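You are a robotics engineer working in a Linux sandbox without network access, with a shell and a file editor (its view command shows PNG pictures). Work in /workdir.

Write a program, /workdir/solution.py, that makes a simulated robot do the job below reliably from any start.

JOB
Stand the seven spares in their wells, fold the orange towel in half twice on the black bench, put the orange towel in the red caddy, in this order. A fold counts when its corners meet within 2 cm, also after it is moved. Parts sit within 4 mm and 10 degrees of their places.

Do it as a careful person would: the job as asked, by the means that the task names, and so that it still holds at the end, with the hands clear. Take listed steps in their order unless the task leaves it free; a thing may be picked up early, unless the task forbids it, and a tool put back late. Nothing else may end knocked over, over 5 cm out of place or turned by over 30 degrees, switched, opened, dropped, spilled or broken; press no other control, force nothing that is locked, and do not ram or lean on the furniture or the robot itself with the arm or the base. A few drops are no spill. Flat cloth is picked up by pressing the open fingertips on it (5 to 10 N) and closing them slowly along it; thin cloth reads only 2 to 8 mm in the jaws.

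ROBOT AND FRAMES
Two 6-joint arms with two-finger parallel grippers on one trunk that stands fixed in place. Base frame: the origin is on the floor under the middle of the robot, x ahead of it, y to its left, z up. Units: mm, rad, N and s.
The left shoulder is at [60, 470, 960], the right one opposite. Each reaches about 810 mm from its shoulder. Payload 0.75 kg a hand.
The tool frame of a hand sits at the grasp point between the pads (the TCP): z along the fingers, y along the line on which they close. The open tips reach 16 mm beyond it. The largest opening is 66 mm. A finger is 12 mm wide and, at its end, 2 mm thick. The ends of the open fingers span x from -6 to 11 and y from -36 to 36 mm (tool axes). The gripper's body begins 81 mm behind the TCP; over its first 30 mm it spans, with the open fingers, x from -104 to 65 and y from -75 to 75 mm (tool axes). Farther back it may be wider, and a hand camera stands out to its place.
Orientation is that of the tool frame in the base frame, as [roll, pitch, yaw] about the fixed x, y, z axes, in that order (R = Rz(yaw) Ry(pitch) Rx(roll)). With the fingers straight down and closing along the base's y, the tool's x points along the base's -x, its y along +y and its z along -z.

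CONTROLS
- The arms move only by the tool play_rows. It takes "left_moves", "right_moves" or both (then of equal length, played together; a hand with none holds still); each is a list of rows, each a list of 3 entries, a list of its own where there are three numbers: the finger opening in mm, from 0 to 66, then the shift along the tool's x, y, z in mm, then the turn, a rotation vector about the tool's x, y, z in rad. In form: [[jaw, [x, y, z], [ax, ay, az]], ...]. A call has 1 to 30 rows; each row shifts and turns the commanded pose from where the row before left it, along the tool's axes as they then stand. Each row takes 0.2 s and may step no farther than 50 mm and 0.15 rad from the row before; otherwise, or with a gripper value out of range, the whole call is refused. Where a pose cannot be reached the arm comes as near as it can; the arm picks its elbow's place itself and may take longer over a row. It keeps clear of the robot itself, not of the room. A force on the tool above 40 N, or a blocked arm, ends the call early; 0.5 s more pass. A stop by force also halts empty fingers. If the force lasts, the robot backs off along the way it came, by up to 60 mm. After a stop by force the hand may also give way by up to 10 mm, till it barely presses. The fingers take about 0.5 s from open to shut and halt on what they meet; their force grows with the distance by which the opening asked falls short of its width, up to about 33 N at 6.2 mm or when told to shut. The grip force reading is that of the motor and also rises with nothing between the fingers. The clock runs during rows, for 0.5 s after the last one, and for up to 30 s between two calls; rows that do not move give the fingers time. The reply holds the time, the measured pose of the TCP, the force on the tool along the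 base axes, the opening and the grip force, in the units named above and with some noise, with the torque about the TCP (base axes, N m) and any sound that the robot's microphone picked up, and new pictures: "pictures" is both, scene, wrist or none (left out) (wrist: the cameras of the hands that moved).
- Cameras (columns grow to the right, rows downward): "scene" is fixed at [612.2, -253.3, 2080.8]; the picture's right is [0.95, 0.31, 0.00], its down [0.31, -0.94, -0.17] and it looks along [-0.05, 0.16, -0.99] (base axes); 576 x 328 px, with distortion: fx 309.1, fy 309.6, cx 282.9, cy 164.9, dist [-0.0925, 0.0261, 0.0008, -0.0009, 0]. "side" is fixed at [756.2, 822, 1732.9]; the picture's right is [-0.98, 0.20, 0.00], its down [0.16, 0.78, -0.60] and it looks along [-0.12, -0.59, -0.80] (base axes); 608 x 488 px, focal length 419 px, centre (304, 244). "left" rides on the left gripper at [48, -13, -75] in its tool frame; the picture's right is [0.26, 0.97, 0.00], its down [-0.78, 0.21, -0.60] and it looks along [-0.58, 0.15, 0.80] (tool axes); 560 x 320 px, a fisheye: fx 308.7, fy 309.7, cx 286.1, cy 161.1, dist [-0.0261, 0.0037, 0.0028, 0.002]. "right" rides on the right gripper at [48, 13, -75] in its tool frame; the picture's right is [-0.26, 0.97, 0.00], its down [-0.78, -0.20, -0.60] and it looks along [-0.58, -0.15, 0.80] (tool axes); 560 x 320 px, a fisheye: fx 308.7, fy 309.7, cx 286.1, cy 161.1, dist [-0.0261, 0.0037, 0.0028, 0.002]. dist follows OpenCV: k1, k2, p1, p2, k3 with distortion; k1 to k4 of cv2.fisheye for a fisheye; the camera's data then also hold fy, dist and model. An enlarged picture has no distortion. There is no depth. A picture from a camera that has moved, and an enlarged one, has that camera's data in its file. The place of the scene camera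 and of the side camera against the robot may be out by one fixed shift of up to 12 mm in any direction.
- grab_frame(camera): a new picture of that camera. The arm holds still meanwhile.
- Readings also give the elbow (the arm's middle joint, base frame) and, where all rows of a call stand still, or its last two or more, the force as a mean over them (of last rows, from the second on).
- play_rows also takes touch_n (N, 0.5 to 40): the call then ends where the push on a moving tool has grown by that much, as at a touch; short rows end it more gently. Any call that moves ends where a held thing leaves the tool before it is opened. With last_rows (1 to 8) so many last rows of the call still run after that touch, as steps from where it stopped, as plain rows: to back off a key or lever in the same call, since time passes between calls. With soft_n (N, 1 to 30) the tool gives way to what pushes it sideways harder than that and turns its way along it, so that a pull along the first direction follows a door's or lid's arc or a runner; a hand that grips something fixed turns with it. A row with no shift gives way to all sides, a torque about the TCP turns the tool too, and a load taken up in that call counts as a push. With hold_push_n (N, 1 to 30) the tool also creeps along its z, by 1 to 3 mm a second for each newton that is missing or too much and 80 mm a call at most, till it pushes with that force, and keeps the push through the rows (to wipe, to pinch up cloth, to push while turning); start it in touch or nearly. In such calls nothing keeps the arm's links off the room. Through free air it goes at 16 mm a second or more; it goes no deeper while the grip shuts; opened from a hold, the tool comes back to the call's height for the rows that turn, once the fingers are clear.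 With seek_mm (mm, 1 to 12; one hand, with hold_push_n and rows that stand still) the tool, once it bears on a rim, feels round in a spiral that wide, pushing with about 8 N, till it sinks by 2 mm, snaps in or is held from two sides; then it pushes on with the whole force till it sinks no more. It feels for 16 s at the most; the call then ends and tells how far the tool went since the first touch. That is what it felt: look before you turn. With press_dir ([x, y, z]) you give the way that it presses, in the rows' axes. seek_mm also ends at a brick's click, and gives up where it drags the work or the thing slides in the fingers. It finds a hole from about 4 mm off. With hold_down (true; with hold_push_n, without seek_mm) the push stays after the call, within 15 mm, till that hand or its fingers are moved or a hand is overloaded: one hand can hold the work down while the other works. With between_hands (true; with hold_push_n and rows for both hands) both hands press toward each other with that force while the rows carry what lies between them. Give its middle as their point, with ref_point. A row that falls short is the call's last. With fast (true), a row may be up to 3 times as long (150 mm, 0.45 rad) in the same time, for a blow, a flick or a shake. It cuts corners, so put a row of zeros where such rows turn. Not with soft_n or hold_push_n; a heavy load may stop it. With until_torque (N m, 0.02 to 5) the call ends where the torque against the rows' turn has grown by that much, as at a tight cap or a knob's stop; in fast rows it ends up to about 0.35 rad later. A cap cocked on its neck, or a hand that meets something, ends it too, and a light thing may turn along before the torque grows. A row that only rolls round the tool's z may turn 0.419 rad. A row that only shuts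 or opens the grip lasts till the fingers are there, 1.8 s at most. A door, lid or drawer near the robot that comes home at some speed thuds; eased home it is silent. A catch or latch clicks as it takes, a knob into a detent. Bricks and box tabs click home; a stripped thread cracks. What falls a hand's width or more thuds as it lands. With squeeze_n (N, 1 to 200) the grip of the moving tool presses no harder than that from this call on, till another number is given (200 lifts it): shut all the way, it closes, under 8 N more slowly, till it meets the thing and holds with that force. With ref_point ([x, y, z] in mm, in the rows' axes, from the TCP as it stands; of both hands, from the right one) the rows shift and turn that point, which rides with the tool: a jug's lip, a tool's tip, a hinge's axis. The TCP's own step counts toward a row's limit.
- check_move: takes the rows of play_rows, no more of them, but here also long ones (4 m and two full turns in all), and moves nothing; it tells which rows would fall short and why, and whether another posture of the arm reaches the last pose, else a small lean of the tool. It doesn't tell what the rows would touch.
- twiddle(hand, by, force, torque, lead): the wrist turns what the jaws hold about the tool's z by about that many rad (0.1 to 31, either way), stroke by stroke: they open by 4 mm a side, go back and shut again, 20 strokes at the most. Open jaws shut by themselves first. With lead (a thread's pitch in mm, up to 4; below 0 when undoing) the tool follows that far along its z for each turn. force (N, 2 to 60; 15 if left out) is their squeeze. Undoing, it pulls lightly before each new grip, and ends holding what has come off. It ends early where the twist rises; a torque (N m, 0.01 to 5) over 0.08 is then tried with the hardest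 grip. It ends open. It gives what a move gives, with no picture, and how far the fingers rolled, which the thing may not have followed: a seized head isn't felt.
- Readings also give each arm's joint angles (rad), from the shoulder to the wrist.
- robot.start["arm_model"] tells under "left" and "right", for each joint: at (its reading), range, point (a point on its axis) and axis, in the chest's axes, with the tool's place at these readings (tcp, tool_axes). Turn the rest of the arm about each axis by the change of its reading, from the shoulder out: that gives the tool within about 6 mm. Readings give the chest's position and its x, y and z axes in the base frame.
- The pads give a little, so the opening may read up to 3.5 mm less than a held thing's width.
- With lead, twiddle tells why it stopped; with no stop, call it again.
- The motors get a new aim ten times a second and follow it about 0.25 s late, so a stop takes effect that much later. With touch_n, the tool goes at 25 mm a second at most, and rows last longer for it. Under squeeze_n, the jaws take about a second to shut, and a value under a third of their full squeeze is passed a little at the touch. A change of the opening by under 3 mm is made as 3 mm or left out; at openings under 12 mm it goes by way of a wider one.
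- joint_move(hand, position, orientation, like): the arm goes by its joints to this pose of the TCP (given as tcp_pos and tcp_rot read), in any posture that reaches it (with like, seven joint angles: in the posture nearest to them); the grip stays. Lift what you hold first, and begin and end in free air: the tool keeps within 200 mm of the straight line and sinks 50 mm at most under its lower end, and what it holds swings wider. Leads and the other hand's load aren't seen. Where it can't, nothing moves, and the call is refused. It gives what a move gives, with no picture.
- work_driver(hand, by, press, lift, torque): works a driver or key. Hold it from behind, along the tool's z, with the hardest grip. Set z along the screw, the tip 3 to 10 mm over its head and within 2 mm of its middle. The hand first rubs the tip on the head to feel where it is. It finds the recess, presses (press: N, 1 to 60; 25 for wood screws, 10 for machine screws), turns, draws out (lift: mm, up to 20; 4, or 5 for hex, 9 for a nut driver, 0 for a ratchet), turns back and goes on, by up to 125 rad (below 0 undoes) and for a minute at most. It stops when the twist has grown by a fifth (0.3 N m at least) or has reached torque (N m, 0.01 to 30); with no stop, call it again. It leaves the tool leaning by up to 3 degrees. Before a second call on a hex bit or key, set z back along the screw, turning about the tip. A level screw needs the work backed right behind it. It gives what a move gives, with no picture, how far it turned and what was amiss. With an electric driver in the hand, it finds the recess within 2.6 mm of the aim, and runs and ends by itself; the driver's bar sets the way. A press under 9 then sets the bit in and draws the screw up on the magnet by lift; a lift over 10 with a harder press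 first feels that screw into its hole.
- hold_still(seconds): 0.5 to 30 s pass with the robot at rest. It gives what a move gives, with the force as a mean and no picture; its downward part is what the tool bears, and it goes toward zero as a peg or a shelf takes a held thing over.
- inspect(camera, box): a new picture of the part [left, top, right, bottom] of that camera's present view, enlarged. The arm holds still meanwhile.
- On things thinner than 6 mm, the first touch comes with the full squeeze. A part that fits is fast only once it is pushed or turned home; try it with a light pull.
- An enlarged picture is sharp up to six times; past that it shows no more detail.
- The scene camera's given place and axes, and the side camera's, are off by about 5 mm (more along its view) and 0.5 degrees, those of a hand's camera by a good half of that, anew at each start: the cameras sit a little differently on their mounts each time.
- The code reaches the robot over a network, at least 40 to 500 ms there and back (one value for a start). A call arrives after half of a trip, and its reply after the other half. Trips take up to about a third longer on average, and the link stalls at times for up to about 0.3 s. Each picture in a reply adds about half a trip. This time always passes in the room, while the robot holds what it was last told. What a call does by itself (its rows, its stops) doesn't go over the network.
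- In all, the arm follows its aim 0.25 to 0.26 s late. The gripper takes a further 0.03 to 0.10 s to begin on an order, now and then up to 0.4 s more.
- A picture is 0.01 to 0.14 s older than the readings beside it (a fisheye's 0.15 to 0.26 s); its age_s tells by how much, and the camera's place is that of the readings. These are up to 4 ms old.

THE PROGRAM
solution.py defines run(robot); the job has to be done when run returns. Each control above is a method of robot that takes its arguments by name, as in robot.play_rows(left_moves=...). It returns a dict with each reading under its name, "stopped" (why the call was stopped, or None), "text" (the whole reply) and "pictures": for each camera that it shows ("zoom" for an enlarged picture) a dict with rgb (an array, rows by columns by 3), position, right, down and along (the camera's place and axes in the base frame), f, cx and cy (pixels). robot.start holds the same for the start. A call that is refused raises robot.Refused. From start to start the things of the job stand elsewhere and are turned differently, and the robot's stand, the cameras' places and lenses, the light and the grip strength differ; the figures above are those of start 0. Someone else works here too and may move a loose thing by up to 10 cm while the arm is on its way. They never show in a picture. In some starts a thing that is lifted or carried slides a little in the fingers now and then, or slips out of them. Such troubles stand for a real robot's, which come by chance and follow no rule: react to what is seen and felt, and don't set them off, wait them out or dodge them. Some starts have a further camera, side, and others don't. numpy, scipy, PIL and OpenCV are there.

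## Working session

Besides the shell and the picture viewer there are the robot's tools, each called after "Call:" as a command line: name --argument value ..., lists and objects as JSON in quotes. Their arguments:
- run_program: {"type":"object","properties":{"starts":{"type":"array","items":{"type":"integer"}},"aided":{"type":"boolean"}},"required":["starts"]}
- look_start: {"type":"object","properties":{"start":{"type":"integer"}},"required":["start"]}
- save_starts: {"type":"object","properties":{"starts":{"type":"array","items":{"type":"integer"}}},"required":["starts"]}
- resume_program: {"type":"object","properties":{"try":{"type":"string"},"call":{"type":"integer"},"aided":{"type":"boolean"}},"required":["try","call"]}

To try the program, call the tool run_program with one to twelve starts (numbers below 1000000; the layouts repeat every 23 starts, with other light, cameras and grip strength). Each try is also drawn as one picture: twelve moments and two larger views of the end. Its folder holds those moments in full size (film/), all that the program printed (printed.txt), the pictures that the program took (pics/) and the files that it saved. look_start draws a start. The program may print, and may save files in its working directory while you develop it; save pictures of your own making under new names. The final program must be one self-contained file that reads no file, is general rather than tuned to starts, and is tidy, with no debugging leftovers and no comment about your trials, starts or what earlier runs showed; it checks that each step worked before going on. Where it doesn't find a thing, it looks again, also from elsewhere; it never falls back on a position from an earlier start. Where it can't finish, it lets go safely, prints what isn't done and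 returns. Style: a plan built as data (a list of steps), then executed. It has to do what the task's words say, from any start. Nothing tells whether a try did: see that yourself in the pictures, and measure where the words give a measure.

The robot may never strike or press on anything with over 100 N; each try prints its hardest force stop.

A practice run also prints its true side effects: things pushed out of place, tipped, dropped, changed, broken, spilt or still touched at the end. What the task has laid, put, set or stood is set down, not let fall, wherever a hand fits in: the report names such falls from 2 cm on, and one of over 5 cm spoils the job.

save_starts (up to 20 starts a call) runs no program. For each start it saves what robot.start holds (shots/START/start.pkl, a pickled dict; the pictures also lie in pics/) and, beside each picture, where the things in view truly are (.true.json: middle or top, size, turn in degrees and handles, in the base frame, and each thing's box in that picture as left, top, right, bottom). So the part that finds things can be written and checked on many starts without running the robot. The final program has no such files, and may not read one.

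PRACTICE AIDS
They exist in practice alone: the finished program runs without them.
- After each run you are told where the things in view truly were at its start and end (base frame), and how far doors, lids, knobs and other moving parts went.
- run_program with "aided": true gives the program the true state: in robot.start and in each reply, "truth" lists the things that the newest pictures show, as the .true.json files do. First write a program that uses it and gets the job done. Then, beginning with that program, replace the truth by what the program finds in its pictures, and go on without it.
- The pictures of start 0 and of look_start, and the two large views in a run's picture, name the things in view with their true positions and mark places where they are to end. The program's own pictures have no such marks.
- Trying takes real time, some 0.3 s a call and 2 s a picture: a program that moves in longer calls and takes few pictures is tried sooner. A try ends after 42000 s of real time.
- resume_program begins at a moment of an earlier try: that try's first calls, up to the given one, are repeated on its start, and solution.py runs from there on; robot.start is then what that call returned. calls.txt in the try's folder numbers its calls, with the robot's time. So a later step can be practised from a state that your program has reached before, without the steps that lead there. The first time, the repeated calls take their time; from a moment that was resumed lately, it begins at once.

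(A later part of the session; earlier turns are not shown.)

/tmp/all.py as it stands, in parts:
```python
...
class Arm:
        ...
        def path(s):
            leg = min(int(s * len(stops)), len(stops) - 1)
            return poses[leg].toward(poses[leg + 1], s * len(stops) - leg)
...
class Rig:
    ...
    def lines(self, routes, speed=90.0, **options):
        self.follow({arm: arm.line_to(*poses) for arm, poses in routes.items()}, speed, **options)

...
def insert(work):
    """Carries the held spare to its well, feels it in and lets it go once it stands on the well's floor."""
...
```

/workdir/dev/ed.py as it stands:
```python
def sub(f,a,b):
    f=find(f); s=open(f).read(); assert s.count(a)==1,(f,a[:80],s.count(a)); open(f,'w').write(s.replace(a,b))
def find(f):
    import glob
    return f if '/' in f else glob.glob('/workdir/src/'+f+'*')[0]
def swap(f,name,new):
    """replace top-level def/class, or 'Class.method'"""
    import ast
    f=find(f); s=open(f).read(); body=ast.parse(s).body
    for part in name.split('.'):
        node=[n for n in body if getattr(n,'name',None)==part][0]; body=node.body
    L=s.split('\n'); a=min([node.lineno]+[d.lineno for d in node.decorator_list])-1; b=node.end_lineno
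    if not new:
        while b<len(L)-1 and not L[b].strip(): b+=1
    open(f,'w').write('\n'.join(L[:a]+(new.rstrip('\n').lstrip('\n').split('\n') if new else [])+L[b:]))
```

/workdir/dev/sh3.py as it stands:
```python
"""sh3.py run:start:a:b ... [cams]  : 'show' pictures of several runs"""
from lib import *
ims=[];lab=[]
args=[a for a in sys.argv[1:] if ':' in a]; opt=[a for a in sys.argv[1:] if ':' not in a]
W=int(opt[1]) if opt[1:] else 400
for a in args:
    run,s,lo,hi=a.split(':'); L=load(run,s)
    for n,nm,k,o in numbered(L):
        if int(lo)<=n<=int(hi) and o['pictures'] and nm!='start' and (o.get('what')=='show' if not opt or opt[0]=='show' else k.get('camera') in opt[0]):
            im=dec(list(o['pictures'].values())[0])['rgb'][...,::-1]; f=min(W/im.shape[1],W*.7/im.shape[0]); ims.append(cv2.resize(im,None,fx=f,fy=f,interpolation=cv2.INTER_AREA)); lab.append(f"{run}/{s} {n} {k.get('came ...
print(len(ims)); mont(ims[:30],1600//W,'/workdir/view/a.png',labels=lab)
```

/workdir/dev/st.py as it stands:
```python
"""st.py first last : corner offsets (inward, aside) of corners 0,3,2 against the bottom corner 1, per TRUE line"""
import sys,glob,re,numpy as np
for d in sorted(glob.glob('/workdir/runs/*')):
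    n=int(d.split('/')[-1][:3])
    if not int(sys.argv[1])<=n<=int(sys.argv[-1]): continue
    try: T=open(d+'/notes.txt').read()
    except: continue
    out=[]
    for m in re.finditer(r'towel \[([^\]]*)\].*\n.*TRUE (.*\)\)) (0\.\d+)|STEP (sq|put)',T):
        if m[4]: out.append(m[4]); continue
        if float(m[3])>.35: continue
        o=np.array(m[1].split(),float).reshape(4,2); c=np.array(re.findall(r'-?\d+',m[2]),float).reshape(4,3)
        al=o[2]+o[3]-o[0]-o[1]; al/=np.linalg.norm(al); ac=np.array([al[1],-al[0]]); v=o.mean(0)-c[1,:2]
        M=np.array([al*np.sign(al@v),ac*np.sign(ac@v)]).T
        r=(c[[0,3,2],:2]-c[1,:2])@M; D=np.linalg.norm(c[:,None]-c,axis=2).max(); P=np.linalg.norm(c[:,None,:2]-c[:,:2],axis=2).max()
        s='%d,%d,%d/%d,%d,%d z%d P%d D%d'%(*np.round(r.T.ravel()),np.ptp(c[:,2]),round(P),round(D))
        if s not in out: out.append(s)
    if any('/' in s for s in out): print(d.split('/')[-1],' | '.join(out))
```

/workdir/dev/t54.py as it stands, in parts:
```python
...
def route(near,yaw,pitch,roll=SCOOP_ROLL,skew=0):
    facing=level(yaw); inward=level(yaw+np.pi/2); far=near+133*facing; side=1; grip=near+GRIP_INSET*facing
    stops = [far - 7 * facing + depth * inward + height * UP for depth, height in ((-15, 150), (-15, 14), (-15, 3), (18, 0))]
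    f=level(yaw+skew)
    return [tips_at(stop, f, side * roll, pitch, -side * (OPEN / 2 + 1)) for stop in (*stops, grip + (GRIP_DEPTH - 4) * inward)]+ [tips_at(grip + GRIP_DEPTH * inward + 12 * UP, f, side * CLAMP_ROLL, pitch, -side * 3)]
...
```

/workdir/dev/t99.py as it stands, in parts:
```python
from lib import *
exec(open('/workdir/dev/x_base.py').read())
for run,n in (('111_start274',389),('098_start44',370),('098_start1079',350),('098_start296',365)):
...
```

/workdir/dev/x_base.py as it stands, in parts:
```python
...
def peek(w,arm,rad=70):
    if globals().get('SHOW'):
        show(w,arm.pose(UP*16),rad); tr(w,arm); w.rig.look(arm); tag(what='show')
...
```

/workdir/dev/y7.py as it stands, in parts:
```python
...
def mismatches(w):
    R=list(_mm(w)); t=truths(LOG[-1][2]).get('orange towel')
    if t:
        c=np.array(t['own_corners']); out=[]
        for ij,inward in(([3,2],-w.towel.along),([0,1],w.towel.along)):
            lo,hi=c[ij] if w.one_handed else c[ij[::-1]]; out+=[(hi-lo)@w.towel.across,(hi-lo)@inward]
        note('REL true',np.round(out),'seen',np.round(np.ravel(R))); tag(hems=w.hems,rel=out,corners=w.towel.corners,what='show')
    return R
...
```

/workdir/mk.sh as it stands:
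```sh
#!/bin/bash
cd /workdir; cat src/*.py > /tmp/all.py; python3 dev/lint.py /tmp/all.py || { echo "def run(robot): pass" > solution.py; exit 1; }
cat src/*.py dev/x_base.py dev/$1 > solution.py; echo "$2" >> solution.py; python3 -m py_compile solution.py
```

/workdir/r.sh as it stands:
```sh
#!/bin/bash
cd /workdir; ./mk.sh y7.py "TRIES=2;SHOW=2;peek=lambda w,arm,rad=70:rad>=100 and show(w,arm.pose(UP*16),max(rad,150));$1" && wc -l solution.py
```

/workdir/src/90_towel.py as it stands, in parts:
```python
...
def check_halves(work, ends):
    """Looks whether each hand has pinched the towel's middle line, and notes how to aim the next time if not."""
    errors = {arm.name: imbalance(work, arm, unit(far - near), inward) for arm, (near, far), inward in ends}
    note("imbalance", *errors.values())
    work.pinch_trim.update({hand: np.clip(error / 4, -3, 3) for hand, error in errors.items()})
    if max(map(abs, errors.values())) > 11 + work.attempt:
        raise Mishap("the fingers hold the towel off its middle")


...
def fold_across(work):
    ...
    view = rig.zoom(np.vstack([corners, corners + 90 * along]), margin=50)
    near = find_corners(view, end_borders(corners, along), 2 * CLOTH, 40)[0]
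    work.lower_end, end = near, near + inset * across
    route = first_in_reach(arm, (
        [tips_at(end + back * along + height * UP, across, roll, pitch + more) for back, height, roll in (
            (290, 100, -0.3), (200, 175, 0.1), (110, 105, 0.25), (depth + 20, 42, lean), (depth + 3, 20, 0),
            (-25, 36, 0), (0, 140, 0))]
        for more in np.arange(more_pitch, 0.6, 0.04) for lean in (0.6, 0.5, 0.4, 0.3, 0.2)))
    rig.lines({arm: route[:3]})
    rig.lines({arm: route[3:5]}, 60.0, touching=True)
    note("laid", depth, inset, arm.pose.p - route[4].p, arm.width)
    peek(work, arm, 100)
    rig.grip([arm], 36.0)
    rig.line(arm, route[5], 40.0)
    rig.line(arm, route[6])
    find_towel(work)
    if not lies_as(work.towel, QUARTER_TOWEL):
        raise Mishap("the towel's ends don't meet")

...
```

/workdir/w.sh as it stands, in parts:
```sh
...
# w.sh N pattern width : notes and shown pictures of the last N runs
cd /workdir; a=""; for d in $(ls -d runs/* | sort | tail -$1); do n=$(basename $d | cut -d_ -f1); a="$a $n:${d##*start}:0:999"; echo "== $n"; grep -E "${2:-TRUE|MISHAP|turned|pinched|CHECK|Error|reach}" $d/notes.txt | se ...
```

Call:
run_program --starts '[324,325,326,327,328,329,330,331,332,333,334,335]' --aided true

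```text
start 324: the program ran to its end; ended at 1128 s after 671 calls; force stops 0; side effects: none; picture: runs/168_start324/film.png
truly, at the start (base frame, mm): grease pot middle [649.0, 457.0, 772.0], turned 80.0 degrees; small descaler bottle middle [382.0, 475.0, 790.0], turned -34.0 degrees; yellow thermostat carton middle [567.0, 262.0, 783.0], turned 150.0 degrees; drain valve middle [553.0, 511.0, 776.0], turned 113.0 degrees; anode rod middle [487.0, 321.0, 796.0], turned -52.0 degrees; sealant stick middle [404.0, 341.0, 784.0], turned 81.0 degrees; blue lamp carton middle [269.0, 275.0, 775.0], turned -91.0 degrees; orange towel middle [452.0, 12.0, 753.0], its own corners [[325.0, -189.0, 751.0], [578.0, -186.0, 753.0], [573.0, 212.0, 751.0], [329.0, 210.0, 751.0]], 98% lying open; black bench top [579.0, -23.0, 748.0], turned -91.0 degrees; red caddy top [434.0, -415.0, 752.0], turned -91.0 degrees; red caddy middle [435.0, -379.0, 763.0], turned -91.0 degrees
truly, at the end (base frame, mm): grease pot middle [577.0, -272.0, 776.0], turned -13.0 degrees; small descaler bottle middle [523.0, -270.0, 794.0], turned -124.0 degrees; yellow thermostat carton middle [476.0, -269.0, 787.0], turned 89.0 degrees; drain valve middle [428.0, -267.0, 780.0], turned 60.0 degrees; anode rod middle [384.0, -265.0, 800.0], turned -128.0 degrees; sealant stick middle [341.0, -265.0, 788.0], turned -10.0 degrees; blue lamp carton middle [297.0, -263.0, 779.0], turned -91.0 degrees; orange towel middle [434.0, -410.0, 764.0], its own corners [[333.0, -358.0, 760.0], [332.0, -367.0, 755.0], [339.0, -357.0, 773.0], [332.0, -357.0, 769.0]], 27% lying open; black bench top [579.0, -23.0, 748.0], turned -91.0 degrees; red caddy top [434.0, -415.0, 752.0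], turned -91.0 degrees; red caddy middle [435.0, -379.0, 763.0], turned -91.0 degrees
While trying to stand the descaler bottle in its well: the left hand lost its hold
While trying to fold the towel in half along its length: the fingers hold the towel off its middle

start 325: the program ran to its end; ended at 968 s after 638 calls; force stops 0; side effects: none; picture: runs/168_start325/film.png
truly, at the start (base frame, mm): grease pot middle [379.0, 482.0, 758.0], turned -90.0 degrees; small descaler bottle middle [553.0, 282.0, 776.0], turned -37.0 degrees; yellow thermostat carton middle [680.0, 249.0, 769.0], turned -58.0 degrees; drain valve middle [676.0, 334.0, 762.0], turned 17.0 degrees; anode rod middle [475.0, 347.0, 783.0], turned -121.0 degrees; sealant stick middle [421.0, 428.0, 770.0], turned -96.0 degrees; blue lamp carton middle [394.0, 297.0, 762.0], turned 23.0 degrees; orange towel middle [459.0, 49.0, 739.0], its own corners [[358.0, -165.0, 737.0], [608.0, -132.0, 739.0], [555.0, 262.0, 737.0], [313.0, 231.0, 737.0]], 97% lying open; black bench top [593.0, -2.0, 734.0], turned -92.0 degrees; red caddy top [445.0, -394.0, 738.0], turned -92.0 degrees; red caddy middle [446.0, -358.0, 749.0], turned -92.0 degrees
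truly, at the end (base frame, mm): grease pot middle [588.0, -250.0, 762.0], turned 178.0 degrees; small descaler bottle middle [536.0, -249.0, 780.0], turned -114.0 degrees; yellow thermostat carton middle [487.0, -248.0, 773.0], turned -92.0 degrees; drain valve middle [441.0, -247.0, 766.0], turned -93.0 degrees; anode rod middle [396.0, -245.0, 787.0], turned 177.0 degrees; sealant stick middle [353.0, -243.0, 774.0], turned -175.0 degrees; blue lamp carton middle [309.0, -242.0, 766.0], turned -2.0 degrees; orange towel middle [439.0, -393.0, 750.0], its own corners [[338.0, -338.0, 747.0], [339.0, -338.0, 741.0], [350.0, -340.0, 761.0], [337.0, -338.0, 753.0]], 27% lying open; black bench top [593.0, -2.0, 734.0], turned -92.0 degrees; red caddy top [445.0, -394.0, 738.0], turned -92.0 degrees

start 326: the program ran to its end; ended at 1021 s after 626 calls; force stops 0; side effects: none; picture: runs/168_start326/film.png
truly, at the start (base frame, mm): grease pot middle [420.0, 323.0, 764.0], turned 46.0 degrees; small descaler bottle middle [289.0, 490.0, 782.0], turned 40.0 degrees; yellow thermostat carton middle [391.0, 439.0, 775.0], turned 123.0 degrees; drain valve middle [294.0, 571.0, 768.0], turned 87.0 degrees; anode rod middle [275.0, 391.0, 789.0], turned -94.0 degrees; sealant stick middle [702.0, 420.0, 776.0], turned -34.0 degrees; blue lamp carton middle [572.0, 433.0, 768.0], turned 19.0 degrees; orange towel middle [449.0, 48.0, 745.0], its own corners [[339.0, -162.0, 743.0], [591.0, -139.0, 745.0], [554.0, 257.0, 743.0], [311.0, 236.0, 743.0]], 97% lying open; black bench top [588.0, 26.0, 740.0], turned -89.0 degrees; red caddy top [459.0, -372.0, 744.0], turned -89.0 degrees; red caddy middle [459.0, -336.0, 755.0], turned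 -89.0 degrees
truly, at the end (base frame, mm): grease pot middle [597.0, -222.0, 768.0], turned -43.0 degrees; small descaler bottle middle [542.0, -222.0, 786.0], turned -64.0 degrees; yellow thermostat carton middle [496.0, -224.0, 779.0], turned -89.0 degrees; drain valve middle [449.0, -225.0, 772.0], turned 2.0 degrees; anode rod middle [404.0, -225.0, 793.0], turned -76.0 degrees; sealant stick middle [361.0, -226.0, 780.0], turned -102.0 degrees; blue lamp carton middle [315.0, -226.0, 772.0], turned -88.0 degrees; orange towel middle [456.0, -368.0, 756.0], its own corners [[354.0, -321.0, 753.0], [354.0, -323.0, 747.0], [362.0, -324.0, 765.0], [352.0, -322.0, 761.0]], 27% lying open; black bench top [588.0, 26.0, 740.0], turned -89.0 degrees; red caddy top [460.0, -372.0, 744.0], turned -89.0 degrees

start 327: the program ran to its end; ended at 1004 s after 638 calls; force stops 0; side effects: none; picture: runs/168_start327/film.png
truly, at the start (base frame, mm): grease pot middle [325.0, 302.0, 760.0], turned -62.0 degrees; small descaler bottle middle [519.0, 427.0, 778.0], turned -102.0 degrees; yellow thermostat carton middle [279.0, 387.0, 771.0], turned 71.0 degrees; drain valve middle [569.0, 349.0, 764.0], turned -110.0 degrees; anode rod middle [440.0, 438.0, 785.0], turned -76.0 degrees; sealant stick middle [526.0, 491.0, 772.0], turned 84.0 degrees; blue lamp carton middle [648.0, 123.0, 764.0], turned -68.0 degrees; orange towel middle [436.0, 16.0, 741.0], its own corners [[312.0, -186.0, 739.0], [564.0, -180.0, 742.0], [554.0, 217.0, 739.0], [310.0, 213.0, 739.0]], 97% lying open; black bench top [534.0, -29.0, 736.0], turned -94.0 degrees; red caddy top [372.0, -415.0, 740.0], turned -94.0 degrees; red caddy middle [375.0, -379.0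, 751.0], turned -94.0 degrees
truly, at the end (base frame, mm): grease pot middle [521.0, -278.0, 764.0], turned -143.0 degrees; small descaler bottle middle [468.0, -273.0, 782.0], turned 104.0 degrees; yellow thermostat carton middle [421.0, -271.0, 775.0], turned -94.0 degrees; drain valve middle [374.0, -267.0, 768.0], turned 143.0 degrees; anode rod middle [328.0, -264.0, 789.0], turned 163.0 degrees; sealant stick middle [287.0, -261.0, 776.0], turned -12.0 degrees; blue lamp carton middle [241.0, -259.0, 768.0], turned 177.0 degrees; orange towel middle [368.0, -416.0, 752.0], its own corners [[273.0, -354.0, 749.0], [274.0, -355.0, 743.0], [277.0, -363.0, 763.0], [275.0, -355.0, 757.0]], 26% lying open; black bench top [534.0, -29.0, 736.0], turned -94.0 degrees; red caddy top [372.0, -415.0, 740.0], turned -94.0 degrees; red caddy middle [375.0, -379.0, 751.0], turned -94.0 degrees

start 328: the program ran to its end; ended at 1207 s after 647 calls; force stops 0; side effects: none; picture: runs/168_start328/film.png
truly, at the start (base frame, mm): grease pot middle [499.0, 285.0, 756.0], turned 77.0 degrees; small descaler bottle middle [423.0, 320.0, 774.0], turned -180.0 degrees; yellow thermostat carton middle [712.0, 207.0, 767.0], turned -84.0 degrees; drain valve middle [442.0, 455.0, 760.0], turned -147.0 degrees; anode rod middle [312.0, 341.0, 781.0], turned -107.0 degrees; sealant stick middle [575.0, 544.0, 768.0], turned 19.0 degrees; blue lamp carton middle [388.0, 443.0, 760.0], turned 57.0 degrees; orange towel middle [418.0, 7.0, 737.0], its own corners [[288.0, -191.0, 735.0], [541.0, -193.0, 737.0], [543.0, 205.0, 735.0], [299.0, 208.0, 735.0]], 97% lying open; black bench top [586.0, -19.0, 732.0], turned -94.0 degrees; red caddy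 top [425.0, -405.0, 736.0], turned -94.0 degrees; red caddy middle [428.0, -369.0, 747.0], turned -94.0 degrees
truly, at the end (base frame, mm): grease pot middle [574.0, -269.0, 760.0], turned -42.0 degrees; small descaler bottle middle [521.0, -263.0, 778.0], turned 101.0 degrees; yellow thermostat carton middle [473.0, -260.0, 771.0], turned -94.0 degrees; drain valve middle [426.0, -257.0, 764.0], turned 105.0 degrees; anode rod middle [382.0, -254.0, 785.0], turned -155.0 degrees; sealant stick middle [339.0, -251.0, 772.0], turned -74.0 degrees; blue lamp carton middle [294.0, -248.0, 764.0], turned -3.0 degrees; orange towel middle [422.0, -401.0, 748.0], its own corners [[321.0, -350.0, 745.0], [322.0, -350.0, 739.0], [327.0, -348.0, 756.0], [318.0, -350.0, 751.0]], 26% lying open; black bench top [586.0, -19.0, 732.0], turned -94.0 degrees; red caddy top [425.0, -405.0, 736.0], turned -94.0 degrees

start 329: the program ran to its end; ended at 1014 s after 671 calls; force stops 0; side effects: none; picture: runs/168_start329/film.png
truly, at the start (base frame, mm): grease pot middle [394.0, 276.0, 766.0], turned 18.0 degrees; small descaler bottle middle [441.0, 398.0, 784.0], turned 7.0 degrees; yellow thermostat carton middle [599.0, 276.0, 777.0], turned -148.0 degrees; drain valve middle [595.0, 352.0, 770.0], turned -19.0 degrees; anode rod middle [381.0, 449.0, 790.0], turned -53.0 degrees; sealant stick middle [328.0, 491.0, 778.0], turned 149.0 degrees; blue lamp carton middle [569.0, 403.0, 769.0], turned 153.0 degrees; orange towel middle [449.0, 17.0, 747.0], its own corners [[331.0, -188.0, 745.0], [583.0, -175.0, 747.0], [562.0, 222.0, 745.0], [318.0, 210.0, 745.0]], 97% lying open; black bench top [574.0, -6.0, 742.0], turned -92.0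 degrees; red caddy top [428.0, -398.0, 746.0], turned -92.0 degrees; red caddy middle [429.0, -362.0, 757.0], turned -92.0 degrees
truly, at the end (base frame, mm): grease pot middle [572.0, -254.0, 770.0], turned -43.0 degrees; small descaler bottle middle [518.0, -254.0, 788.0], turned -70.0 degrees; yellow thermostat carton middle [471.0, -252.0, 781.0], turned -91.0 degrees; drain valve middle [423.0, -250.0, 774.0], turned -92.0 degrees; anode rod middle [380.0, -249.0, 794.0], turned -114.0 degrees; sealant stick middle [335.0, -247.0, 782.0], turned 73.0 degrees; blue lamp carton middle [291.0, -247.0, 773.0], turned 90.0 degrees; orange towel middle [428.0, -393.0, 758.0], its own corners [[327.0, -335.0, 754.0], [330.0, -341.0, 749.0], [336.0, -344.0, 768.0], [328.0, -341.0, 762.0]], 27% lying open; black bench top [574.0, -6.0, 742.0], turned -92.0 degrees; red caddy top [428.0, -397.0, 746.0], turned -92.0 degrees; red caddy middle [429.0, -361.0, 757.0], turned -92.0 degrees
While trying to stand the thermostat carton in its well: the right hand lost its hold

start 330: the program ran to its end; ended at 1257 s after 710 calls; force stops 0; side effects: none; picture: runs/168_start330/film.png
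truly, at the start (base frame, mm): grease pot middle [456.0, 415.0, 754.0], turned 16.0 degrees; small descaler bottle middle [613.0, 549.0, 772.0], turned -63.0 degrees; yellow thermostat carton middle [549.0, 533.0, 765.0], turned -169.0 degrees; drain valve middle [350.0, 371.0, 758.0], turned -157.0 degrees; anode rod middle [294.0, 417.0, 779.0], turned -49.0 degrees; sealant stick middle [642.0, 442.0, 766.0], turned -66.0 degrees; blue lamp carton middle [357.0, 454.0, 758.0], turned -64.0 degrees; orange towel middle [477.0, 72.0, 735.0], its own corners [[362.0, -135.0, 733.0], [614.0, -118.0, 735.0], [587.0, 279.0, 733.0], [343.0, 263.0, 733.0]], 97% lying open; black bench top [620.0, 61.0, 730.0], turned -84.0 degrees; red caddy top [527.0, -347.0, 734.0], turned -84.0 degrees
truly, at the end (base frame, mm): grease pot middle [650.0, -186.0, 758.0], turned -38.0 degrees; small descaler bottle middle [596.0, -192.0, 776.0], turned -133.0 degrees; yellow thermostat carton middle [550.0, -198.0, 769.0], turned 95.0 degrees; drain valve middle [504.0, -203.0, 762.0], turned 66.0 degrees; anode rod middle [459.0, -207.0, 783.0], turned -40.0 degrees; sealant stick middle [416.0, -212.0, 770.0], turned -148.0 degrees; blue lamp carton middle [370.0, -216.0, 762.0], turned -174.0 degrees; orange towel middle [528.0, -343.0, 746.0], its own corners [[423.0, -309.0, 743.0], [423.0, -310.0, 737.0], [430.0, -311.0, 756.0], [413.0, -312.0, 750.0]], 27% lying open; black bench top [620.0, 61.0, 730.0], turned -84.0 degrees; red caddy top [527.0, -347.0, 734.0], turned -84.0 degrees
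While trying to stand the thermostat carton in its well: the left hand lost its hold

start 331: the program ran to its end; ended at 1119 s after 699 calls; force stops 0; side effects: none; picture: runs/168_start331/film.png
truly, at the start (base frame, mm): grease pot middle [574.0, 405.0, 768.0], turned 139.0 degrees; small descaler bottle middle [339.0, 331.0, 786.0], turned -164.0 degrees; yellow thermostat carton middle [498.0, 363.0, 779.0], turned 14.0 degrees; drain valve middle [471.0, 285.0, 773.0], turned 32.0 degrees; anode rod middle [372.0, 419.0, 793.0], turned -96.0 degrees; sealant stick middle [398.0, 491.0, 780.0], turned -119.0 degrees; blue lamp carton middle [565.0, 492.0, 772.0], turned 84.0 degrees; orange towel middle [492.0, 20.0, 749.0], its own corners [[380.0, -189.0, 747.0], [631.0, -168.0, 750.0], [598.0, 228.0, 747.0], [355.0, 209.0, 747.0]], 98% lying open; black bench top [613.0, -6.0, 744.0], turned -88.0 degrees; red caddy top [491.0, -406.0, 748.0], turned -88.0 degrees; red caddy middle [490.0, -370.0, 759.0], turned -88.0 degrees
truly, at the end (base frame, mm): grease pot middle [626.0, -255.0, 772.0], turned 126.0 degrees; small descaler bottle middle [573.0, -256.0, 790.0], turned 168.0 degrees; yellow thermostat carton middle [526.0, -257.0, 783.0], turned -88.0 degrees; drain valve middle [478.0, -259.0, 776.0], turned 32.0 degrees; anode rod middle [434.0, -261.0, 797.0], turned 162.0 degrees; sealant stick middle [391.0, -262.0, 784.0], turned 169.0 degrees; blue lamp carton middle [345.0, -262.0, 776.0], turned 1.0 degrees; orange towel middle [490.0, -403.0, 760.0], its own corners [[384.0, -361.0, 757.0], [387.0, -364.0, 751.0], [394.0, -365.0, 770.0], [381.0, -361.0, 764.0]], 27% lying open; black bench top [613.0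, -6.0, 744.0], turned -88.0 degrees; red caddy top [491.0, -406.0, 748.0], turned -88.0 degrees
While trying to fold the towel in half along its length: the fingers hold the towel off its middle

start 332: the program ran to its end; ended at 1108 s after 628 calls; force stops 0; side effects: none; picture: runs/168_start332/film.png
truly, at the start (base frame, mm): grease pot middle [331.0, 346.0, 769.0], turned 78.0 degrees; small descaler bottle middle [394.0, 554.0, 787.0], turned -109.0 degrees; yellow thermostat carton middle [540.0, 447.0, 780.0], turned -114.0 degrees; drain valve middle [315.0, 418.0, 774.0], turned -159.0 degrees; anode rod middle [503.0, 359.0, 794.0], turned -93.0 degrees; sealant stick middle [426.0, 327.0, 781.0], turned 92.0 degrees; blue lamp carton middle [445.0, 471.0, 773.0], turned 170.0 degrees; orange towel middle [454.0, 78.0, 750.0], its own corners [[359.0, -140.0, 748.0], [609.0, -99.0, 751.0], [543.0, 294.0, 748.0], [302.0, 255.0, 748.0]], 97% lying open; black bench top [628.0, 54.0, 745.0], turned -84.0 degrees; red caddy top [535.0, -354.0, 749.0], turned -84.0 degrees; red caddy middle [531.0, -318.0, 760.0], turned -84.0 degrees
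truly, at the end (base frame, mm): grease pot middle [659.0, -195.0, 773.0], turned 40.0 degrees; small descaler bottle middle [606.0, -200.0, 791.0], turned 138.0 degrees; yellow thermostat carton middle [557.0, -205.0, 784.0], turned 96.0 degrees; drain valve middle [511.0, -209.0, 777.0], turned 116.0 degrees; anode rod middle [467.0, -214.0, 798.0], turned -158.0 degrees; sealant stick middle [424.0, -218.0, 785.0], turned 8.0 degrees; blue lamp carton middle [380.0, -223.0, 777.0], turned 97.0 degrees; orange towel middle [530.0, -352.0, 761.0], its own corners [[422.0, -316.0, 758.0], [428.0, -314.0, 752.0], [429.0, -314.0, 772.0], [423.0, -312.0, 765.0]], 26% lying open; black bench top [628.0, 54.0, 745.0], turned -84.0 degrees; red caddy top [535.0, -354.0, 749.0], turned -84.0 degrees

start 333: the program ran to its end; ended at 975 s after 617 calls; force stops 0; side effects: none; picture: runs/168_start333/film.png
truly, at the start (base frame, mm): grease pot middle [567.0, 523.0, 765.0], turned 147.0 degrees; small descaler bottle middle [474.0, 415.0, 783.0], turned -117.0 degrees; yellow thermostat carton middle [655.0, 282.0, 776.0], turned -20.0 degrees; drain valve middle [536.0, 438.0, 769.0], turned -95.0 degrees; anode rod middle [433.0, 334.0, 789.0], turned -82.0 degrees; sealant stick middle [549.0, 342.0, 777.0], turned 52.0 degrees; blue lamp carton middle [484.0, 287.0, 768.0], turned 25.0 degrees; orange towel middle [526.0, 26.0, 745.0], its own corners [[421.0, -187.0, 744.0], [672.0, -158.0, 746.0], [625.0, 237.0, 744.0], [383.0, 210.0, 744.0]], 97% lying open; black bench top [651.0, 5.0, 741.0], turned -88.0 degrees; red caddy top [527.0, -395.0, 745.0], turned -88.0 degrees; red caddy middle [526.0, -359.0, 756.0], turned -88.0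 degrees
truly, at the end (base frame, mm): grease pot middle [663.0, -243.0, 769.0], turned 74.0 degrees; small descaler bottle middle [609.0, -245.0, 787.0], turned 169.0 degrees; yellow thermostat carton middle [562.0, -246.0, 780.0], turned -88.0 degrees; drain valve middle [515.0, -248.0, 773.0], turned -137.0 degrees; anode rod middle [470.0, -249.0, 793.0], turned -111.0 degrees; sealant stick middle [427.0, -250.0, 781.0], turned 9.0 degrees; blue lamp carton middle [383.0, -251.0, 772.0], turned 2.0 degrees; orange towel middle [527.0, -387.0, 757.0], its own corners [[424.0, -342.0, 753.0], [426.0, -342.0, 748.0], [430.0, -344.0, 766.0], [425.0, -341.0, 760.0]], 26% lying open; black bench top [651.0, 5.0, 741.0], turned -88.0 degrees; red caddy top [527.0, -395.0, 745.0], turned -88.0 degrees

start 334: the program ran to its end; ended at 1228 s after 619 calls; force stops 0; side effects: none; picture: runs/168_start334/film.png
truly, at the start (base frame, mm): grease pot middle [695.0, 418.0, 760.0], turned -14.0 degrees; small descaler bottle middle [304.0, 258.0, 778.0], turned -155.0 degrees; yellow thermostat carton middle [543.0, 450.0, 771.0], turned -68.0 degrees; drain valve middle [341.0, 362.0, 764.0], turned 165.0 degrees; anode rod middle [501.0, 248.0, 784.0], turned -63.0 degrees; sealant stick middle [453.0, 283.0, 772.0], turned -33.0 degrees; blue lamp carton middle [443.0, 368.0, 763.0], turned -79.0 degrees; orange towel middle [395.0, -3.0, 740.0], its own corners [[258.0, -196.0, 739.0], [511.0, -207.0, 741.0], [526.0, 191.0, 739.0], [282.0, 201.0, 739.0]], 97% lying open; black bench top [569.0, -67.0, 736.0], turned -96.0 degrees; red caddy top [391.0, -446.0, 740.0], turned -96.0 degrees; red caddy middle [395.0, -410.0, 751.0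], turned -96.0 degrees
truly, at the end (base frame, mm): grease pot middle [546.0, -315.0, 764.0], turned -108.0 degrees; small descaler bottle middle [492.0, -309.0, 782.0], turned 152.0 degrees; yellow thermostat carton middle [445.0, -305.0, 775.0], turned 84.0 degrees; drain valve middle [398.0, -298.0, 768.0], turned 77.0 degrees; anode rod middle [355.0, -294.0, 788.0], turned -128.0 degrees; sealant stick middle [312.0, -289.0, 776.0], turned -100.0 degrees; blue lamp carton middle [267.0, -284.0, 767.0], turned 175.0 degrees; orange towel middle [387.0, -435.0, 755.0], its own corners [[291.0, -387.0, 748.0], [296.0, -390.0, 743.0], [299.0, -378.0, 756.0], [294.0, -381.0, 751.0]], 23% lying open; black bench top [569.0, -67.0, 736.0], turned -96.0 degrees; red caddy top [391.0, -446.0, 740.0], turned -96.0 degrees; red caddy middle [395.0, -410.0, 751.0], turned -96.0 degrees
While trying to put the towel in the caddy: the towel doesn't lie folded in the caddy
UNFINISHED put the towel in the caddy the towel isn't folded

start 335: the program ran to its end; ended at 1231 s after 735 calls; force stops 0; side effects: none; picture: runs/168_start335/film.png
truly, at the start (base frame, mm): grease pot middle [488.0, 455.0, 766.0], turned 32.0 degrees; small descaler bottle middle [412.0, 583.0, 784.0], turned 100.0 degrees; yellow thermostat carton middle [469.0, 321.0, 777.0], turned -99.0 degrees; drain valve middle [610.0, 460.0, 770.0], turned -4.0 degrees; anode rod middle [392.0, 468.0, 790.0], turned -104.0 degrees; sealant stick middle [548.0, 486.0, 778.0], turned -2.0 degrees; blue lamp carton middle [270.0, 334.0, 769.0], turned 144.0 degrees; orange towel middle [499.0, 82.0, 746.0], its own corners [[385.0, -126.0, 745.0], [637.0, -108.0,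 747.0], [608.0, 289.0, 745.0], [364.0, 272.0, 745.0]], 96% lying open; black bench top [616.0, 57.0, 742.0], turned -85.0 degrees; red caddy top [515.0, -349.0, 746.0], turned -85.0 degrees; red caddy middle [512.0, -313.0, 757.0], turned -85.0 degrees
truly, at the end (base frame, mm): grease pot middle [641.0, -191.0, 770.0], turned -116.0 degrees; small descaler bottle middle [589.0, -196.0, 788.0], turned 46.0 degrees; yellow thermostat carton middle [540.0, -201.0, 781.0], turned -84.0 degrees; drain valve middle [494.0, -202.0, 774.0], turned -73.0 degrees; anode rod middle [449.0, -206.0, 794.0], turned -129.0 degrees; sealant stick middle [405.0, -211.0, 782.0], turned -81.0 degrees; blue lamp carton middle [361.0, -214.0, 773.0], turned -175.0 degrees; orange towel middle [533.0, -334.0, 760.0], its own corners [[446.0, -313.0, 754.0], [418.0, -327.0, 749.0], [431.0, -311.0, 767.0], [449.0, -313.0, 760.0]], 25% lying open; black bench top [616.0, 57.0, 742.0], turned -85.0 degrees; red caddy top [515.0, -349.0, 746.0], turned -85.0 degrees
While trying to fold the towel in half along its length: the fingers hold the towel off its middle
```

```bash
cd /workdir; python3 dev/st.py 168; for s in $(seq 324 335); do echo $s $(grep -h "imbalance\|REL" runs/168_start$s/notes.txt | sed 's/^\[[0-9]*\]//; s/  */ /g; s/\. /  /g; s/imbalance/imb/; s/REL true//'); done; for s in 334 335; do echo == $s; sed -n '/STEP fold the towel in half across/,/STEP check that the spares still/p' runs/168_start$s/notes.txt | grep -v "reach" | sed 's/  */ /g' | cut -c1-130; done; python3 dev/sh3.py 168:334:540:999 168:335:620:999 show 320
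```

```text
168_start324 0,1,10/-14,-16,-17 z16 P19 D25 | sq | put | 2,1,8/-9,-10,-9 z18 P12 D22 | sq
168_start325 1,1,11/-5,-6,-5 z19 P12 D23 | sq | put | -1,-2,11/0,0,3 z20 P13 D23 | sq
168_start326 0,0,8/-5,-7,-7 z18 P11 D21 | sq | put | 0,-2,8/-2,-1,2 z18 P10 D20 | sq
168_start327 -4,1,5/-3,-3,2 z21 P11 D22 | sq | -1,1,4/-3,-3,2 z21 P8 D22 | put | -1,1,3/-1,0,8 z20 P10 D22 | sq
168_start328 0,-4,10/-6,-7,-9 z17 P14 D21 | sq | 4,3,10/-5,-6,-10 z17 P14 D22 | put | -1,-4,5/0,0,-2 z17 P9 D18 | sq
168_start329 -2,1,9/-4,0,4 z18 P13 D20 | sq | put | -3,1,9/-4,0,4 z18 P13 D20 | -3,-2,6/-6,0,3 z19 P13 D20 | sq
168_start330 1,-10,7/-5,-4,0 z17 P17 D18 | sq | 3,-8,8/-5,-4,-1 z20 P16 D22 | put | 0,-10,7/-1,0,3 z19 P17 D20 | sq
168_start331 -3,-5,3/-11,-13,-4 z19 P14 D20 | sq | put | -2,-5,7/-4,-4,2 z19 P14 D20 | sq
168_start332 -2,1,7/-3,-9,-6 z19 P9 D21 | sq | put | -6,-4,1/1,-3,0 z20 P7 D20 | sq
168_start333 -3,0,5/-5,-7,-4 z17 P7 D18 | sq | put | -2,-1,4/0,-1,3 z18 P6 D19 | sq
168_start334 -5,-3,3/-10,-13,-11 z18 P13 D21 | sq | put | -5,-2,3/-3,-9,-12 z13 P12 D18
168_start335 1,-4,9/-6,-7,-6 z19 P13 D22 | sq | 6,5,12/-5,-6,-8 z18 P14 D23 | 29,30,25/-8,-8,-9 z29 P31 D39 | 28,28,24/-8,-8,-10 z29 P29 D39 | put | 31,34,19/-1,1,-9 z18 P34 D36 | sq
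324 imb 5.09 11.42 imb -0.94 1.71 [-6 -1 -9 -1.] seen [ 0 -2 1 4.] [ -8 0 -11 -5.] seen [ 0 -1 0 4.]
325 imb 2.39 5.33 [-5 1 -2 -0.] seen [0 1 0 1.] [-7 4 -2 -3.] seen [0 3 0 2.]
326 imb 2.25 5.13 [-4 1 -2 -1.] seen [1 0 0 4.] [-6 3 -3 -3.] seen [2 3 0 2.]
327 imb 5.04 4.48 [-6 1 -2 -2.] seen [0 1 0 2.] [-11 7 -2 -6.] seen [0 6 0 1.]
328 imb 8.60 7.83 [-7 -1 -1 -2.] seen [0 1 0 3.] [-11 4 -2 -7.] seen [0 1 0 2.]
329 imb -0.91 4.19 [-7 0 -3 2.] seen [0 1 0 1.] [-11 4 -3 -4.] seen [0 1 0 1.]
330 imb -0.19 7.47 [-15 -2 -4 2.] seen [ 0 2 0 -1.] [-16 0 -4 -1.] seen [ 1 2 0 -2.]
331 imb 1.98 14.01 imb 2.44 6.61 [-13 2 -8 -4.] seen [0 1 0 3.] [-16 4 -10 -9.] seen [0 4 0 2.]
332 imb 0.76 9.50 [-5 1 -1 0.] seen [0 1 0 2.] [-11 6 -3 -7.] seen [0 5 0 1.]
333 imb 2.62 9.31 [-2 -2 -2 2.] seen [0 2 0 1.] [-7 4 -3 -5.] seen [2 2 1 0.]
334 imb -1.72 5.12 [-10 1 -9 -4.] seen [0 1 0 1.] [-14 6 -8 -9.] seen [ 0 3 0 -1.]
335 imb 3.18 11.06 imb 2.80 10.61 [-3 -0 -3 1.] seen [0 1 0 2.] [-6 3 -4 -3.] seen [0 2 0 1.]
== 334
[566] STEP fold the towel in half across
[568] towel [ 307.7 -181.4 441.9 -184.4 482.4 203.4 359.8 221.8] 398.20 [133.7 123.9] 392.00
[568] TRUE ((319 -180 6) (328 -172 1) (378 219 1) (363 215 7)) 0.49 gaps (12 16 394 397 403 389)
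[570] end left [366.8 224.1 499.7 195.2] [ 6.9 2.3 17.3 -8.2]
[574] scoop down [ 1.2 0.1 -2.4]
[575] entered [-2.8 -1.2 0.7]
[576] scoop in [-0.7 1.6 2.1]
[577] dragged 0.67
[578] clamped [-2. 2.8 -4.4] 5.00
[580] end scene [318.6 25.8 443.6 -2.1] [-12.6 7.2 -21.8 -17.8]
[582] laid 33.23 36.71 [ 3.2 -0.6 3.3] 4.90
[588] towel [307. 32. 442.6 -3.2 490.5 189.2 360.3 227.9] 200.65 [140. 135.8] 636.00
[588] TRUE ((318 27 6) (329 29 1) (319 35 19) (316 29 13)) 0.28 gaps (11 7 12 3 8 13)
[588] CHECKPOINT 588 90s
[588] STEP square the towel's corners
[590] towel [306.9 32.1 442.6 -3.3 490.5 189.2 360.3 227.9] 200.66 [140.2 135.8] 640.00
[590] TRUE ((318 27 6) (329 29 1) (319 35 19) (316 29 13)) 0.28 gaps (11 7 12 3 8 13)
[590] stagger 6.50 -2.59
[590] CHECKPOINT 590 2s
[590] STEP put the towel in the caddy
[593] towel [306.8 31.9 443.1 -3.3 490.4 189.3 360.3 227.8] 200.70 [140.8 135.7] 636.00
[593] TRUE ((318 27 6) (329 29 1) (319 35 19) (316 29 13)) 0.28 gaps (11 7 12 3 8 13)
[595] end right [318.3 28.4 450.6 -3.9] [11.6 -3.5 7.5 -0.6]
[599] scoop down [ 1.9 0.5 -4.3]
[600] entered [ 3.4 -3.5 -1.2]
[601] scoop in [-1.6 -0.9 1.3]
[602] dragged -0.83
[603] clamped [-0.9 -0.6 -1.7] 10.60
[614] towel [ 469.9 -505.5 477. -373.5 293. -378.4 282. -486.4] 186.12 [132.2 108.4] 4.00
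[614] TRUE ((291 -387 10) (296 -390 5) (299 -378 18) (294 -381 13)) 0.23 gaps (6 6 12 7 12 9)
[614] MISHAP put the towel in the caddy the towel doesn't lie folded in the caddy (stow_towel:2804)
[619] towel [ 470.1 -505.5 476.5 -373.4 292.9 -378.5 282.1 -486.5] 185.95 [132.3 108.3] 4.00
[619] TRUE ((291 -387 10) (296 -390 5) (299 -378 18) (294 -381 13)) 0.23 gaps (6 6 12 7 12 9)
[619] UNFINISHED the towel isn't folded
== 335
[640] STEP fold the towel in half across
[642] towel [ 338.6 -135.8 470.5 -118.1 429.3 271.8 309.3 266.1] 397.46 [133. 120.] 484.00
[642] TRUE ((347 -133 6) (351 -130 1) (324 267 1) (318 264 5)) 0.50 gaps (5 7 398 398 401 395)
[644] end left [318.6 267.4 457.9 274. ] [ 9.3 1.3 28.6 2.3]
[648] scoop down [ 0.6 0.1 -3.6]
[649] entered [0.8 2. 2.5]
[650] scoop in [-1.7 -0.5 3.5]
[651] dragged -6.08
[652] clamped [-3.2 1.7 -2.8] 4.70
[654] end scene [314.2 36.8 442.8 30.2] [ -9.4 5. -12.8 -19.4]
[656] laid 31.61 42.93 [ 3. -0.4 4.3] 5.00
[662] towel [311.9 31.4 445.9 32.3 448. 229.3 315. 236.6] 201.12 [134. 133.1] 8.00
[662] TRUE ((314 38 6) (320 37 0) (314 46 19) (313 33 14)) 0.27 gaps (6 13 11 5 8 8)
[662] CHECKPOINT 662 81s
[662] STEP square the towel's corners
[664] towel [311.9 31.3 445.9 32.5 448.2 229.4 315.1 236.7] 201.17 [134. 133.2] 16.00
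[664] TRUE ((314 38 6) (320 37 0) (314 46 19) (313 33 14)) 0.27 gaps (6 13 11 5 8 8)
[664] stagger 13.00 6.04
[666] end right [315.1 35.9 446.4 35.7] [3.1 4.6 0.9 6.1]
[669] squared (12.00 5) [ 0.2 -0.4 -1.4]
[673] towel [309.4 37.8 445.4 30.6 448.4 229.4 315.6 237.1] 199.08 [136.1 132.9] 4.00
[673] TRUE ((315 43 7) (320 37 1) (312 49 19) (314 42 14)) 0.27 gaps (8 7 14 1 7 8)
[673] stagger 12.00 2.16
[675] end right [311.9 46.5 446.4 34.8] [2.5 8.8 2.5 0.2]
[678] squared (19.00 5) [ 0.2 0.2 -1.6]
[682] towel [308.7 36.3 443.1 28.9 449.4 229.4 315.9 237. ] 200.69 [134.5 133.7] 60.00
[682] TRUE ((313 66 6) (320 37 1) (312 62 30) (313 67 12)) 0.27 gaps (30 5 26 1 4 31)
[682] stagger 19.00 1.70
[684] end right [305.6 33.7 443.5 26. ] [-3.1 -2.6 0.8 -5.8]
[687] squared (21 5) [-0.9 -2.4 -2.5]
[691] towel [308.8 36.7 443.2 28.5 449.4 229.4 316. 237. ] 200.65 [134.6 133.5] 64.00
[691] TRUE ((313 66 6) (320 38 1) (311 62 30) (313 66 12)) 0.27 gaps (29 4 26 0 4 29)
[691] stagger 18.50 1.27
[691] CHECKPOINT 691 56s
[691] STEP put the towel in the caddy
[694] towel [308.6 36.8 443.1 28.5 449.4 229.4 316. 237. ] 200.62 [134.7 133.6] 64.00
[694] TRUE ((313 66 6) (320 38 1) (311 62 30) (313 66 12)) 0.27 gaps (29 4 26 0 4 29)
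[696] end right [306. 33.9 443.2 25.1] [-2.6 -2.9 0.1 -3.4]
[700] scoop down [ 2.3 1.1 -5.2]
[701] entered [ 2.3 -2.5 -2.3]
[702] scoop in [-1.4 -3.1 1.9]
[703] dragged 0
[704] clamped [ 0.4 -2.9 -2. ] 7.10
[714] towel [ 421.4 -325.4 475.3 -432.3 647.2 -356.5 586.3 -241.6] 186.33 [119.7 129.9] 36.00
[714] TRUE ((446 -313 10) (418 -327 5) (431 -311 23) (449 -313 16)) 0.25 gaps (31 18 21 3 15 34)
[714] CHECKPOINT 714 123s
[714] STEP square the towel's corners in the caddy
[716] towel [ 421.4 -325.5 475.2 -432.2 647.2 -356.6 586.2 -241.5] 186.34 [119.5 130.1] 32.00
[716] TRUE ((446 -313 10) (418 -327 5) (431 -311 23) (449 -313 16)) 0.25 gaps (31 18 21 3 15 34)
[716] stagger 5.00 0.00
[716] CHECKPOINT 716 1s
[716] STEP check that the spares still stand in their wells
21
```

View /workdir/view/a.png

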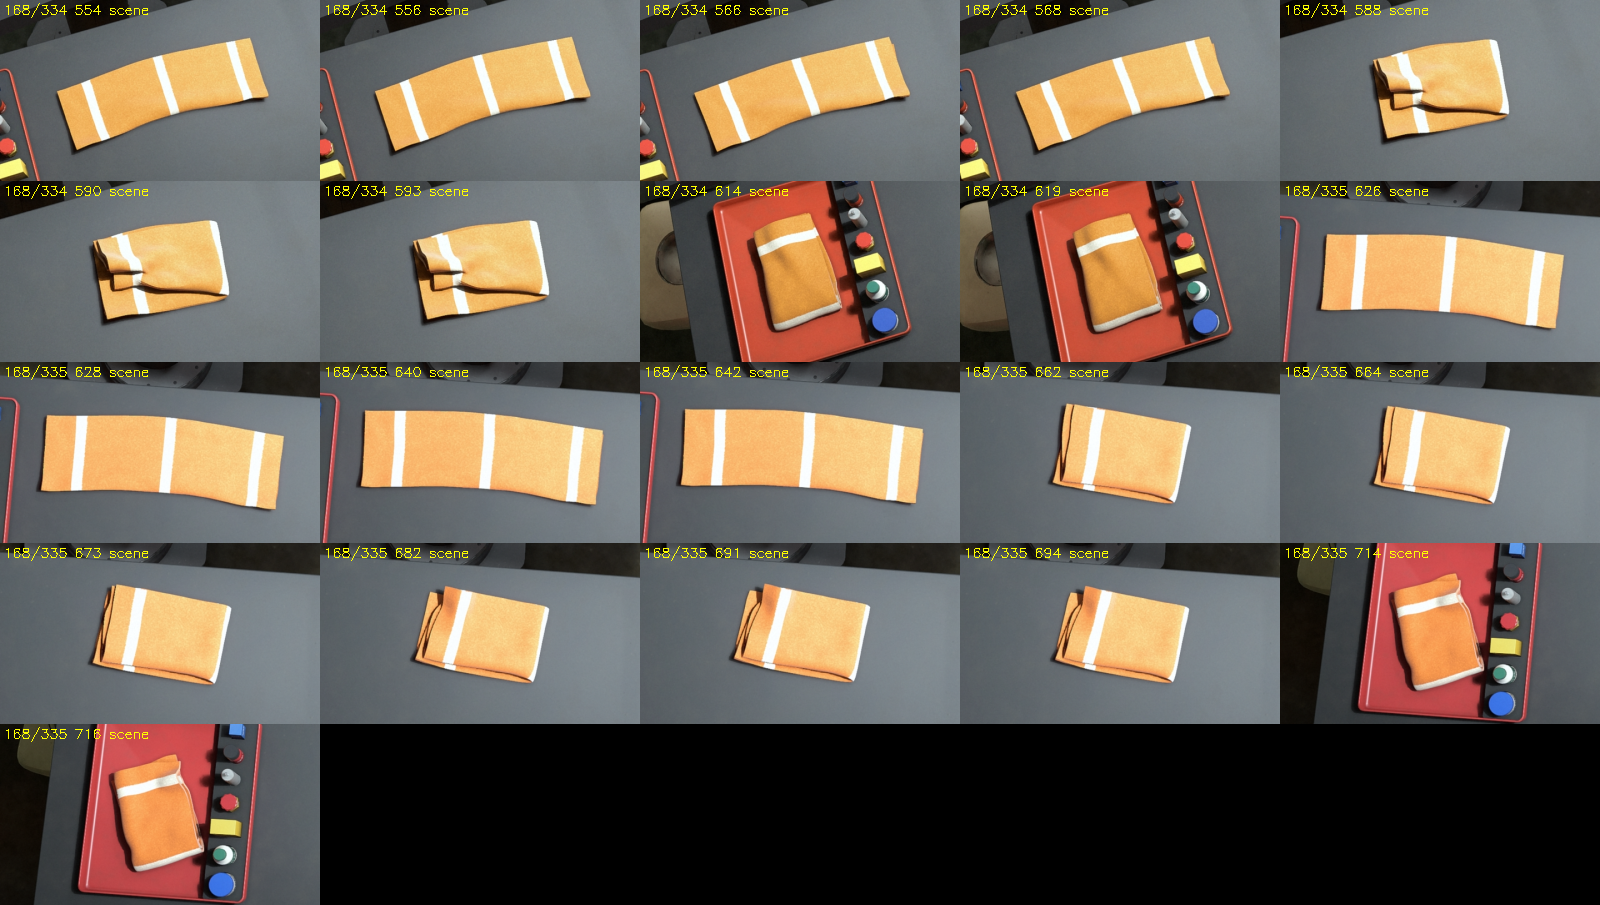

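```bash
cd /workdir; cat > /tmp/e.py <<'E'
import sys; sys.path.insert(0,'/workdir/dev')
from ed import *
sub('90','''    rig.lines({arm: route[:3]})
''','''    rig.lines({arm: route[:3]})
    peek(work, arm, 100)
''')
E
python3 /tmp/e.py; ./r.sh "RESUME=match(('168_start334',566,13),('168_start335',640,13));UPTO=14;TRIES=2
def peek(w,arm,rad=70):
    show(w,arm.pose(UP*16),max(rad,140)); xzoom(w.rig.robot,'scene',w.rig.lenses['scene'],arm.pose.p,max(rad,160)); tag(what='show'); w.rig.look(arm); tag(what='show'); tr(w,arm); tr(w); note('roll,pitch',arm.pose.R[:,2]@w.towel.along,arm.pose.R[:,2]@w.towel.across)"
```

```text
3061 solution.py
```

Call:
resume_program --try "168_start334" --call 566 --aided true

```text
start 334: the program ran to its end; ended at 1161 s after 34 calls; force stops 0; side effects: none; picture: runs/169_start334/film.png
truly, at the start (base frame, mm): grease pot middle [695.0, 418.0, 760.0], turned -14.0 degrees; small descaler bottle middle [304.0, 258.0, 778.0], turned -155.0 degrees; yellow thermostat carton middle [543.0, 450.0, 771.0], turned -68.0 degrees; drain valve middle [341.0, 362.0, 764.0], turned 165.0 degrees; anode rod middle [501.0, 248.0, 784.0], turned -63.0 degrees; sealant stick middle [453.0, 283.0, 772.0], turned -33.0 degrees; blue lamp carton middle [443.0, 368.0, 763.0], turned -79.0 degrees; orange towel middle [395.0, -3.0, 740.0], its own corners [[258.0, -196.0, 739.0], [511.0, -207.0, 741.0], [526.0, 191.0, 739.0], [282.0, 201.0, 739.0]], 97% lying open; black bench top [569.0, -67.0, 736.0], turned -96.0 degrees; red caddy top [391.0, -446.0, 740.0], turned -96.0 degrees; red caddy middle [395.0, -410.0, 751.0], turned -96.0 degrees
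truly, at the end (base frame, mm): grease pot middle [546.0, -315.0, 764.0], turned -108.0 degrees; small descaler bottle middle [492.0, -309.0, 782.0], turned 152.0 degrees; yellow thermostat carton middle [445.0, -305.0, 775.0], turned 84.0 degrees; drain valve middle [398.0, -298.0, 768.0], turned 77.0 degrees; anode rod middle [355.0, -294.0, 788.0], turned -128.0 degrees; sealant stick middle [312.0, -289.0, 776.0], turned -100.0 degrees; blue lamp carton middle [267.0, -284.0, 767.0], turned 175.0 degrees; orange towel middle [410.0, 108.0, 748.0], its own corners [[332.0, 24.0, 744.0], [342.0, 22.0, 739.0], [335.0, 35.0, 757.0], [334.0, 25.0, 750.0]], 27% lying open; black bench top [569.0, -67.0, 736.0], turned -96.0 degrees; red caddy top [391.0, -446.0, 740.0], turned -96.0 degrees; red caddy middle [395.0, -410.0, 751.0], turned -96.0 degrees
RESUMED ('168_start334', 566, 13) 1
```

Call:
resume_program --try "168_start335" --call 640 --aided true

```text
start 335: the program ran to its end; ended at 1092 s after 34 calls; force stops 0; side effects: none; picture: runs/170_start335/film.png
truly, at the start (base frame, mm): grease pot middle [488.0, 455.0, 766.0], turned 32.0 degrees; small descaler bottle middle [412.0, 583.0, 784.0], turned 100.0 degrees; yellow thermostat carton middle [469.0, 321.0, 777.0], turned -99.0 degrees; drain valve middle [610.0, 460.0, 770.0], turned -4.0 degrees; anode rod middle [392.0, 468.0, 790.0], turned -104.0 degrees; sealant stick middle [548.0, 486.0, 778.0], turned -2.0 degrees; blue lamp carton middle [270.0, 334.0, 769.0], turned 144.0 degrees; orange towel middle [499.0, 82.0, 746.0], its own corners [[385.0, -126.0, 745.0], [637.0, -108.0, 747.0], [608.0, 289.0, 745.0], [364.0, 272.0, 745.0]], 96% lying open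; black bench top [616.0, 57.0, 742.0], turned -85.0 degrees; red caddy top [515.0, -349.0, 746.0], turned -85.0 degrees; red caddy middle [512.0, -313.0, 757.0], turned -85.0 degrees
truly, at the end (base frame, mm): grease pot middle [641.0, -191.0, 770.0], turned -116.0 degrees; small descaler bottle middle [589.0, -196.0, 788.0], turned 46.0 degrees; yellow thermostat carton middle [540.0, -201.0, 781.0], turned -84.0 degrees; drain valve middle [494.0, -202.0, 774.0], turned -73.0 degrees; anode rod middle [449.0, -206.0, 794.0], turned -129.0 degrees; sealant stick middle [405.0, -211.0, 782.0], turned -81.0 degrees; blue lamp carton middle [361.0, -214.0, 773.0], turned -175.0 degrees; orange towel middle [366.0, 134.0, 755.0], its own corners [[309.0, 40.0, 750.0], [314.0, 41.0, 744.0], [303.0, 47.0, 761.0], [306.0, 37.0, 757.0]], 28% lying open; black bench top [616.0, 57.0, 742.0], turned -85.0 degrees; red caddy top [515.0, -349.0, 746.0], turned -85.0 degrees
RESUMED ('168_start335', 640, 13) 1
```

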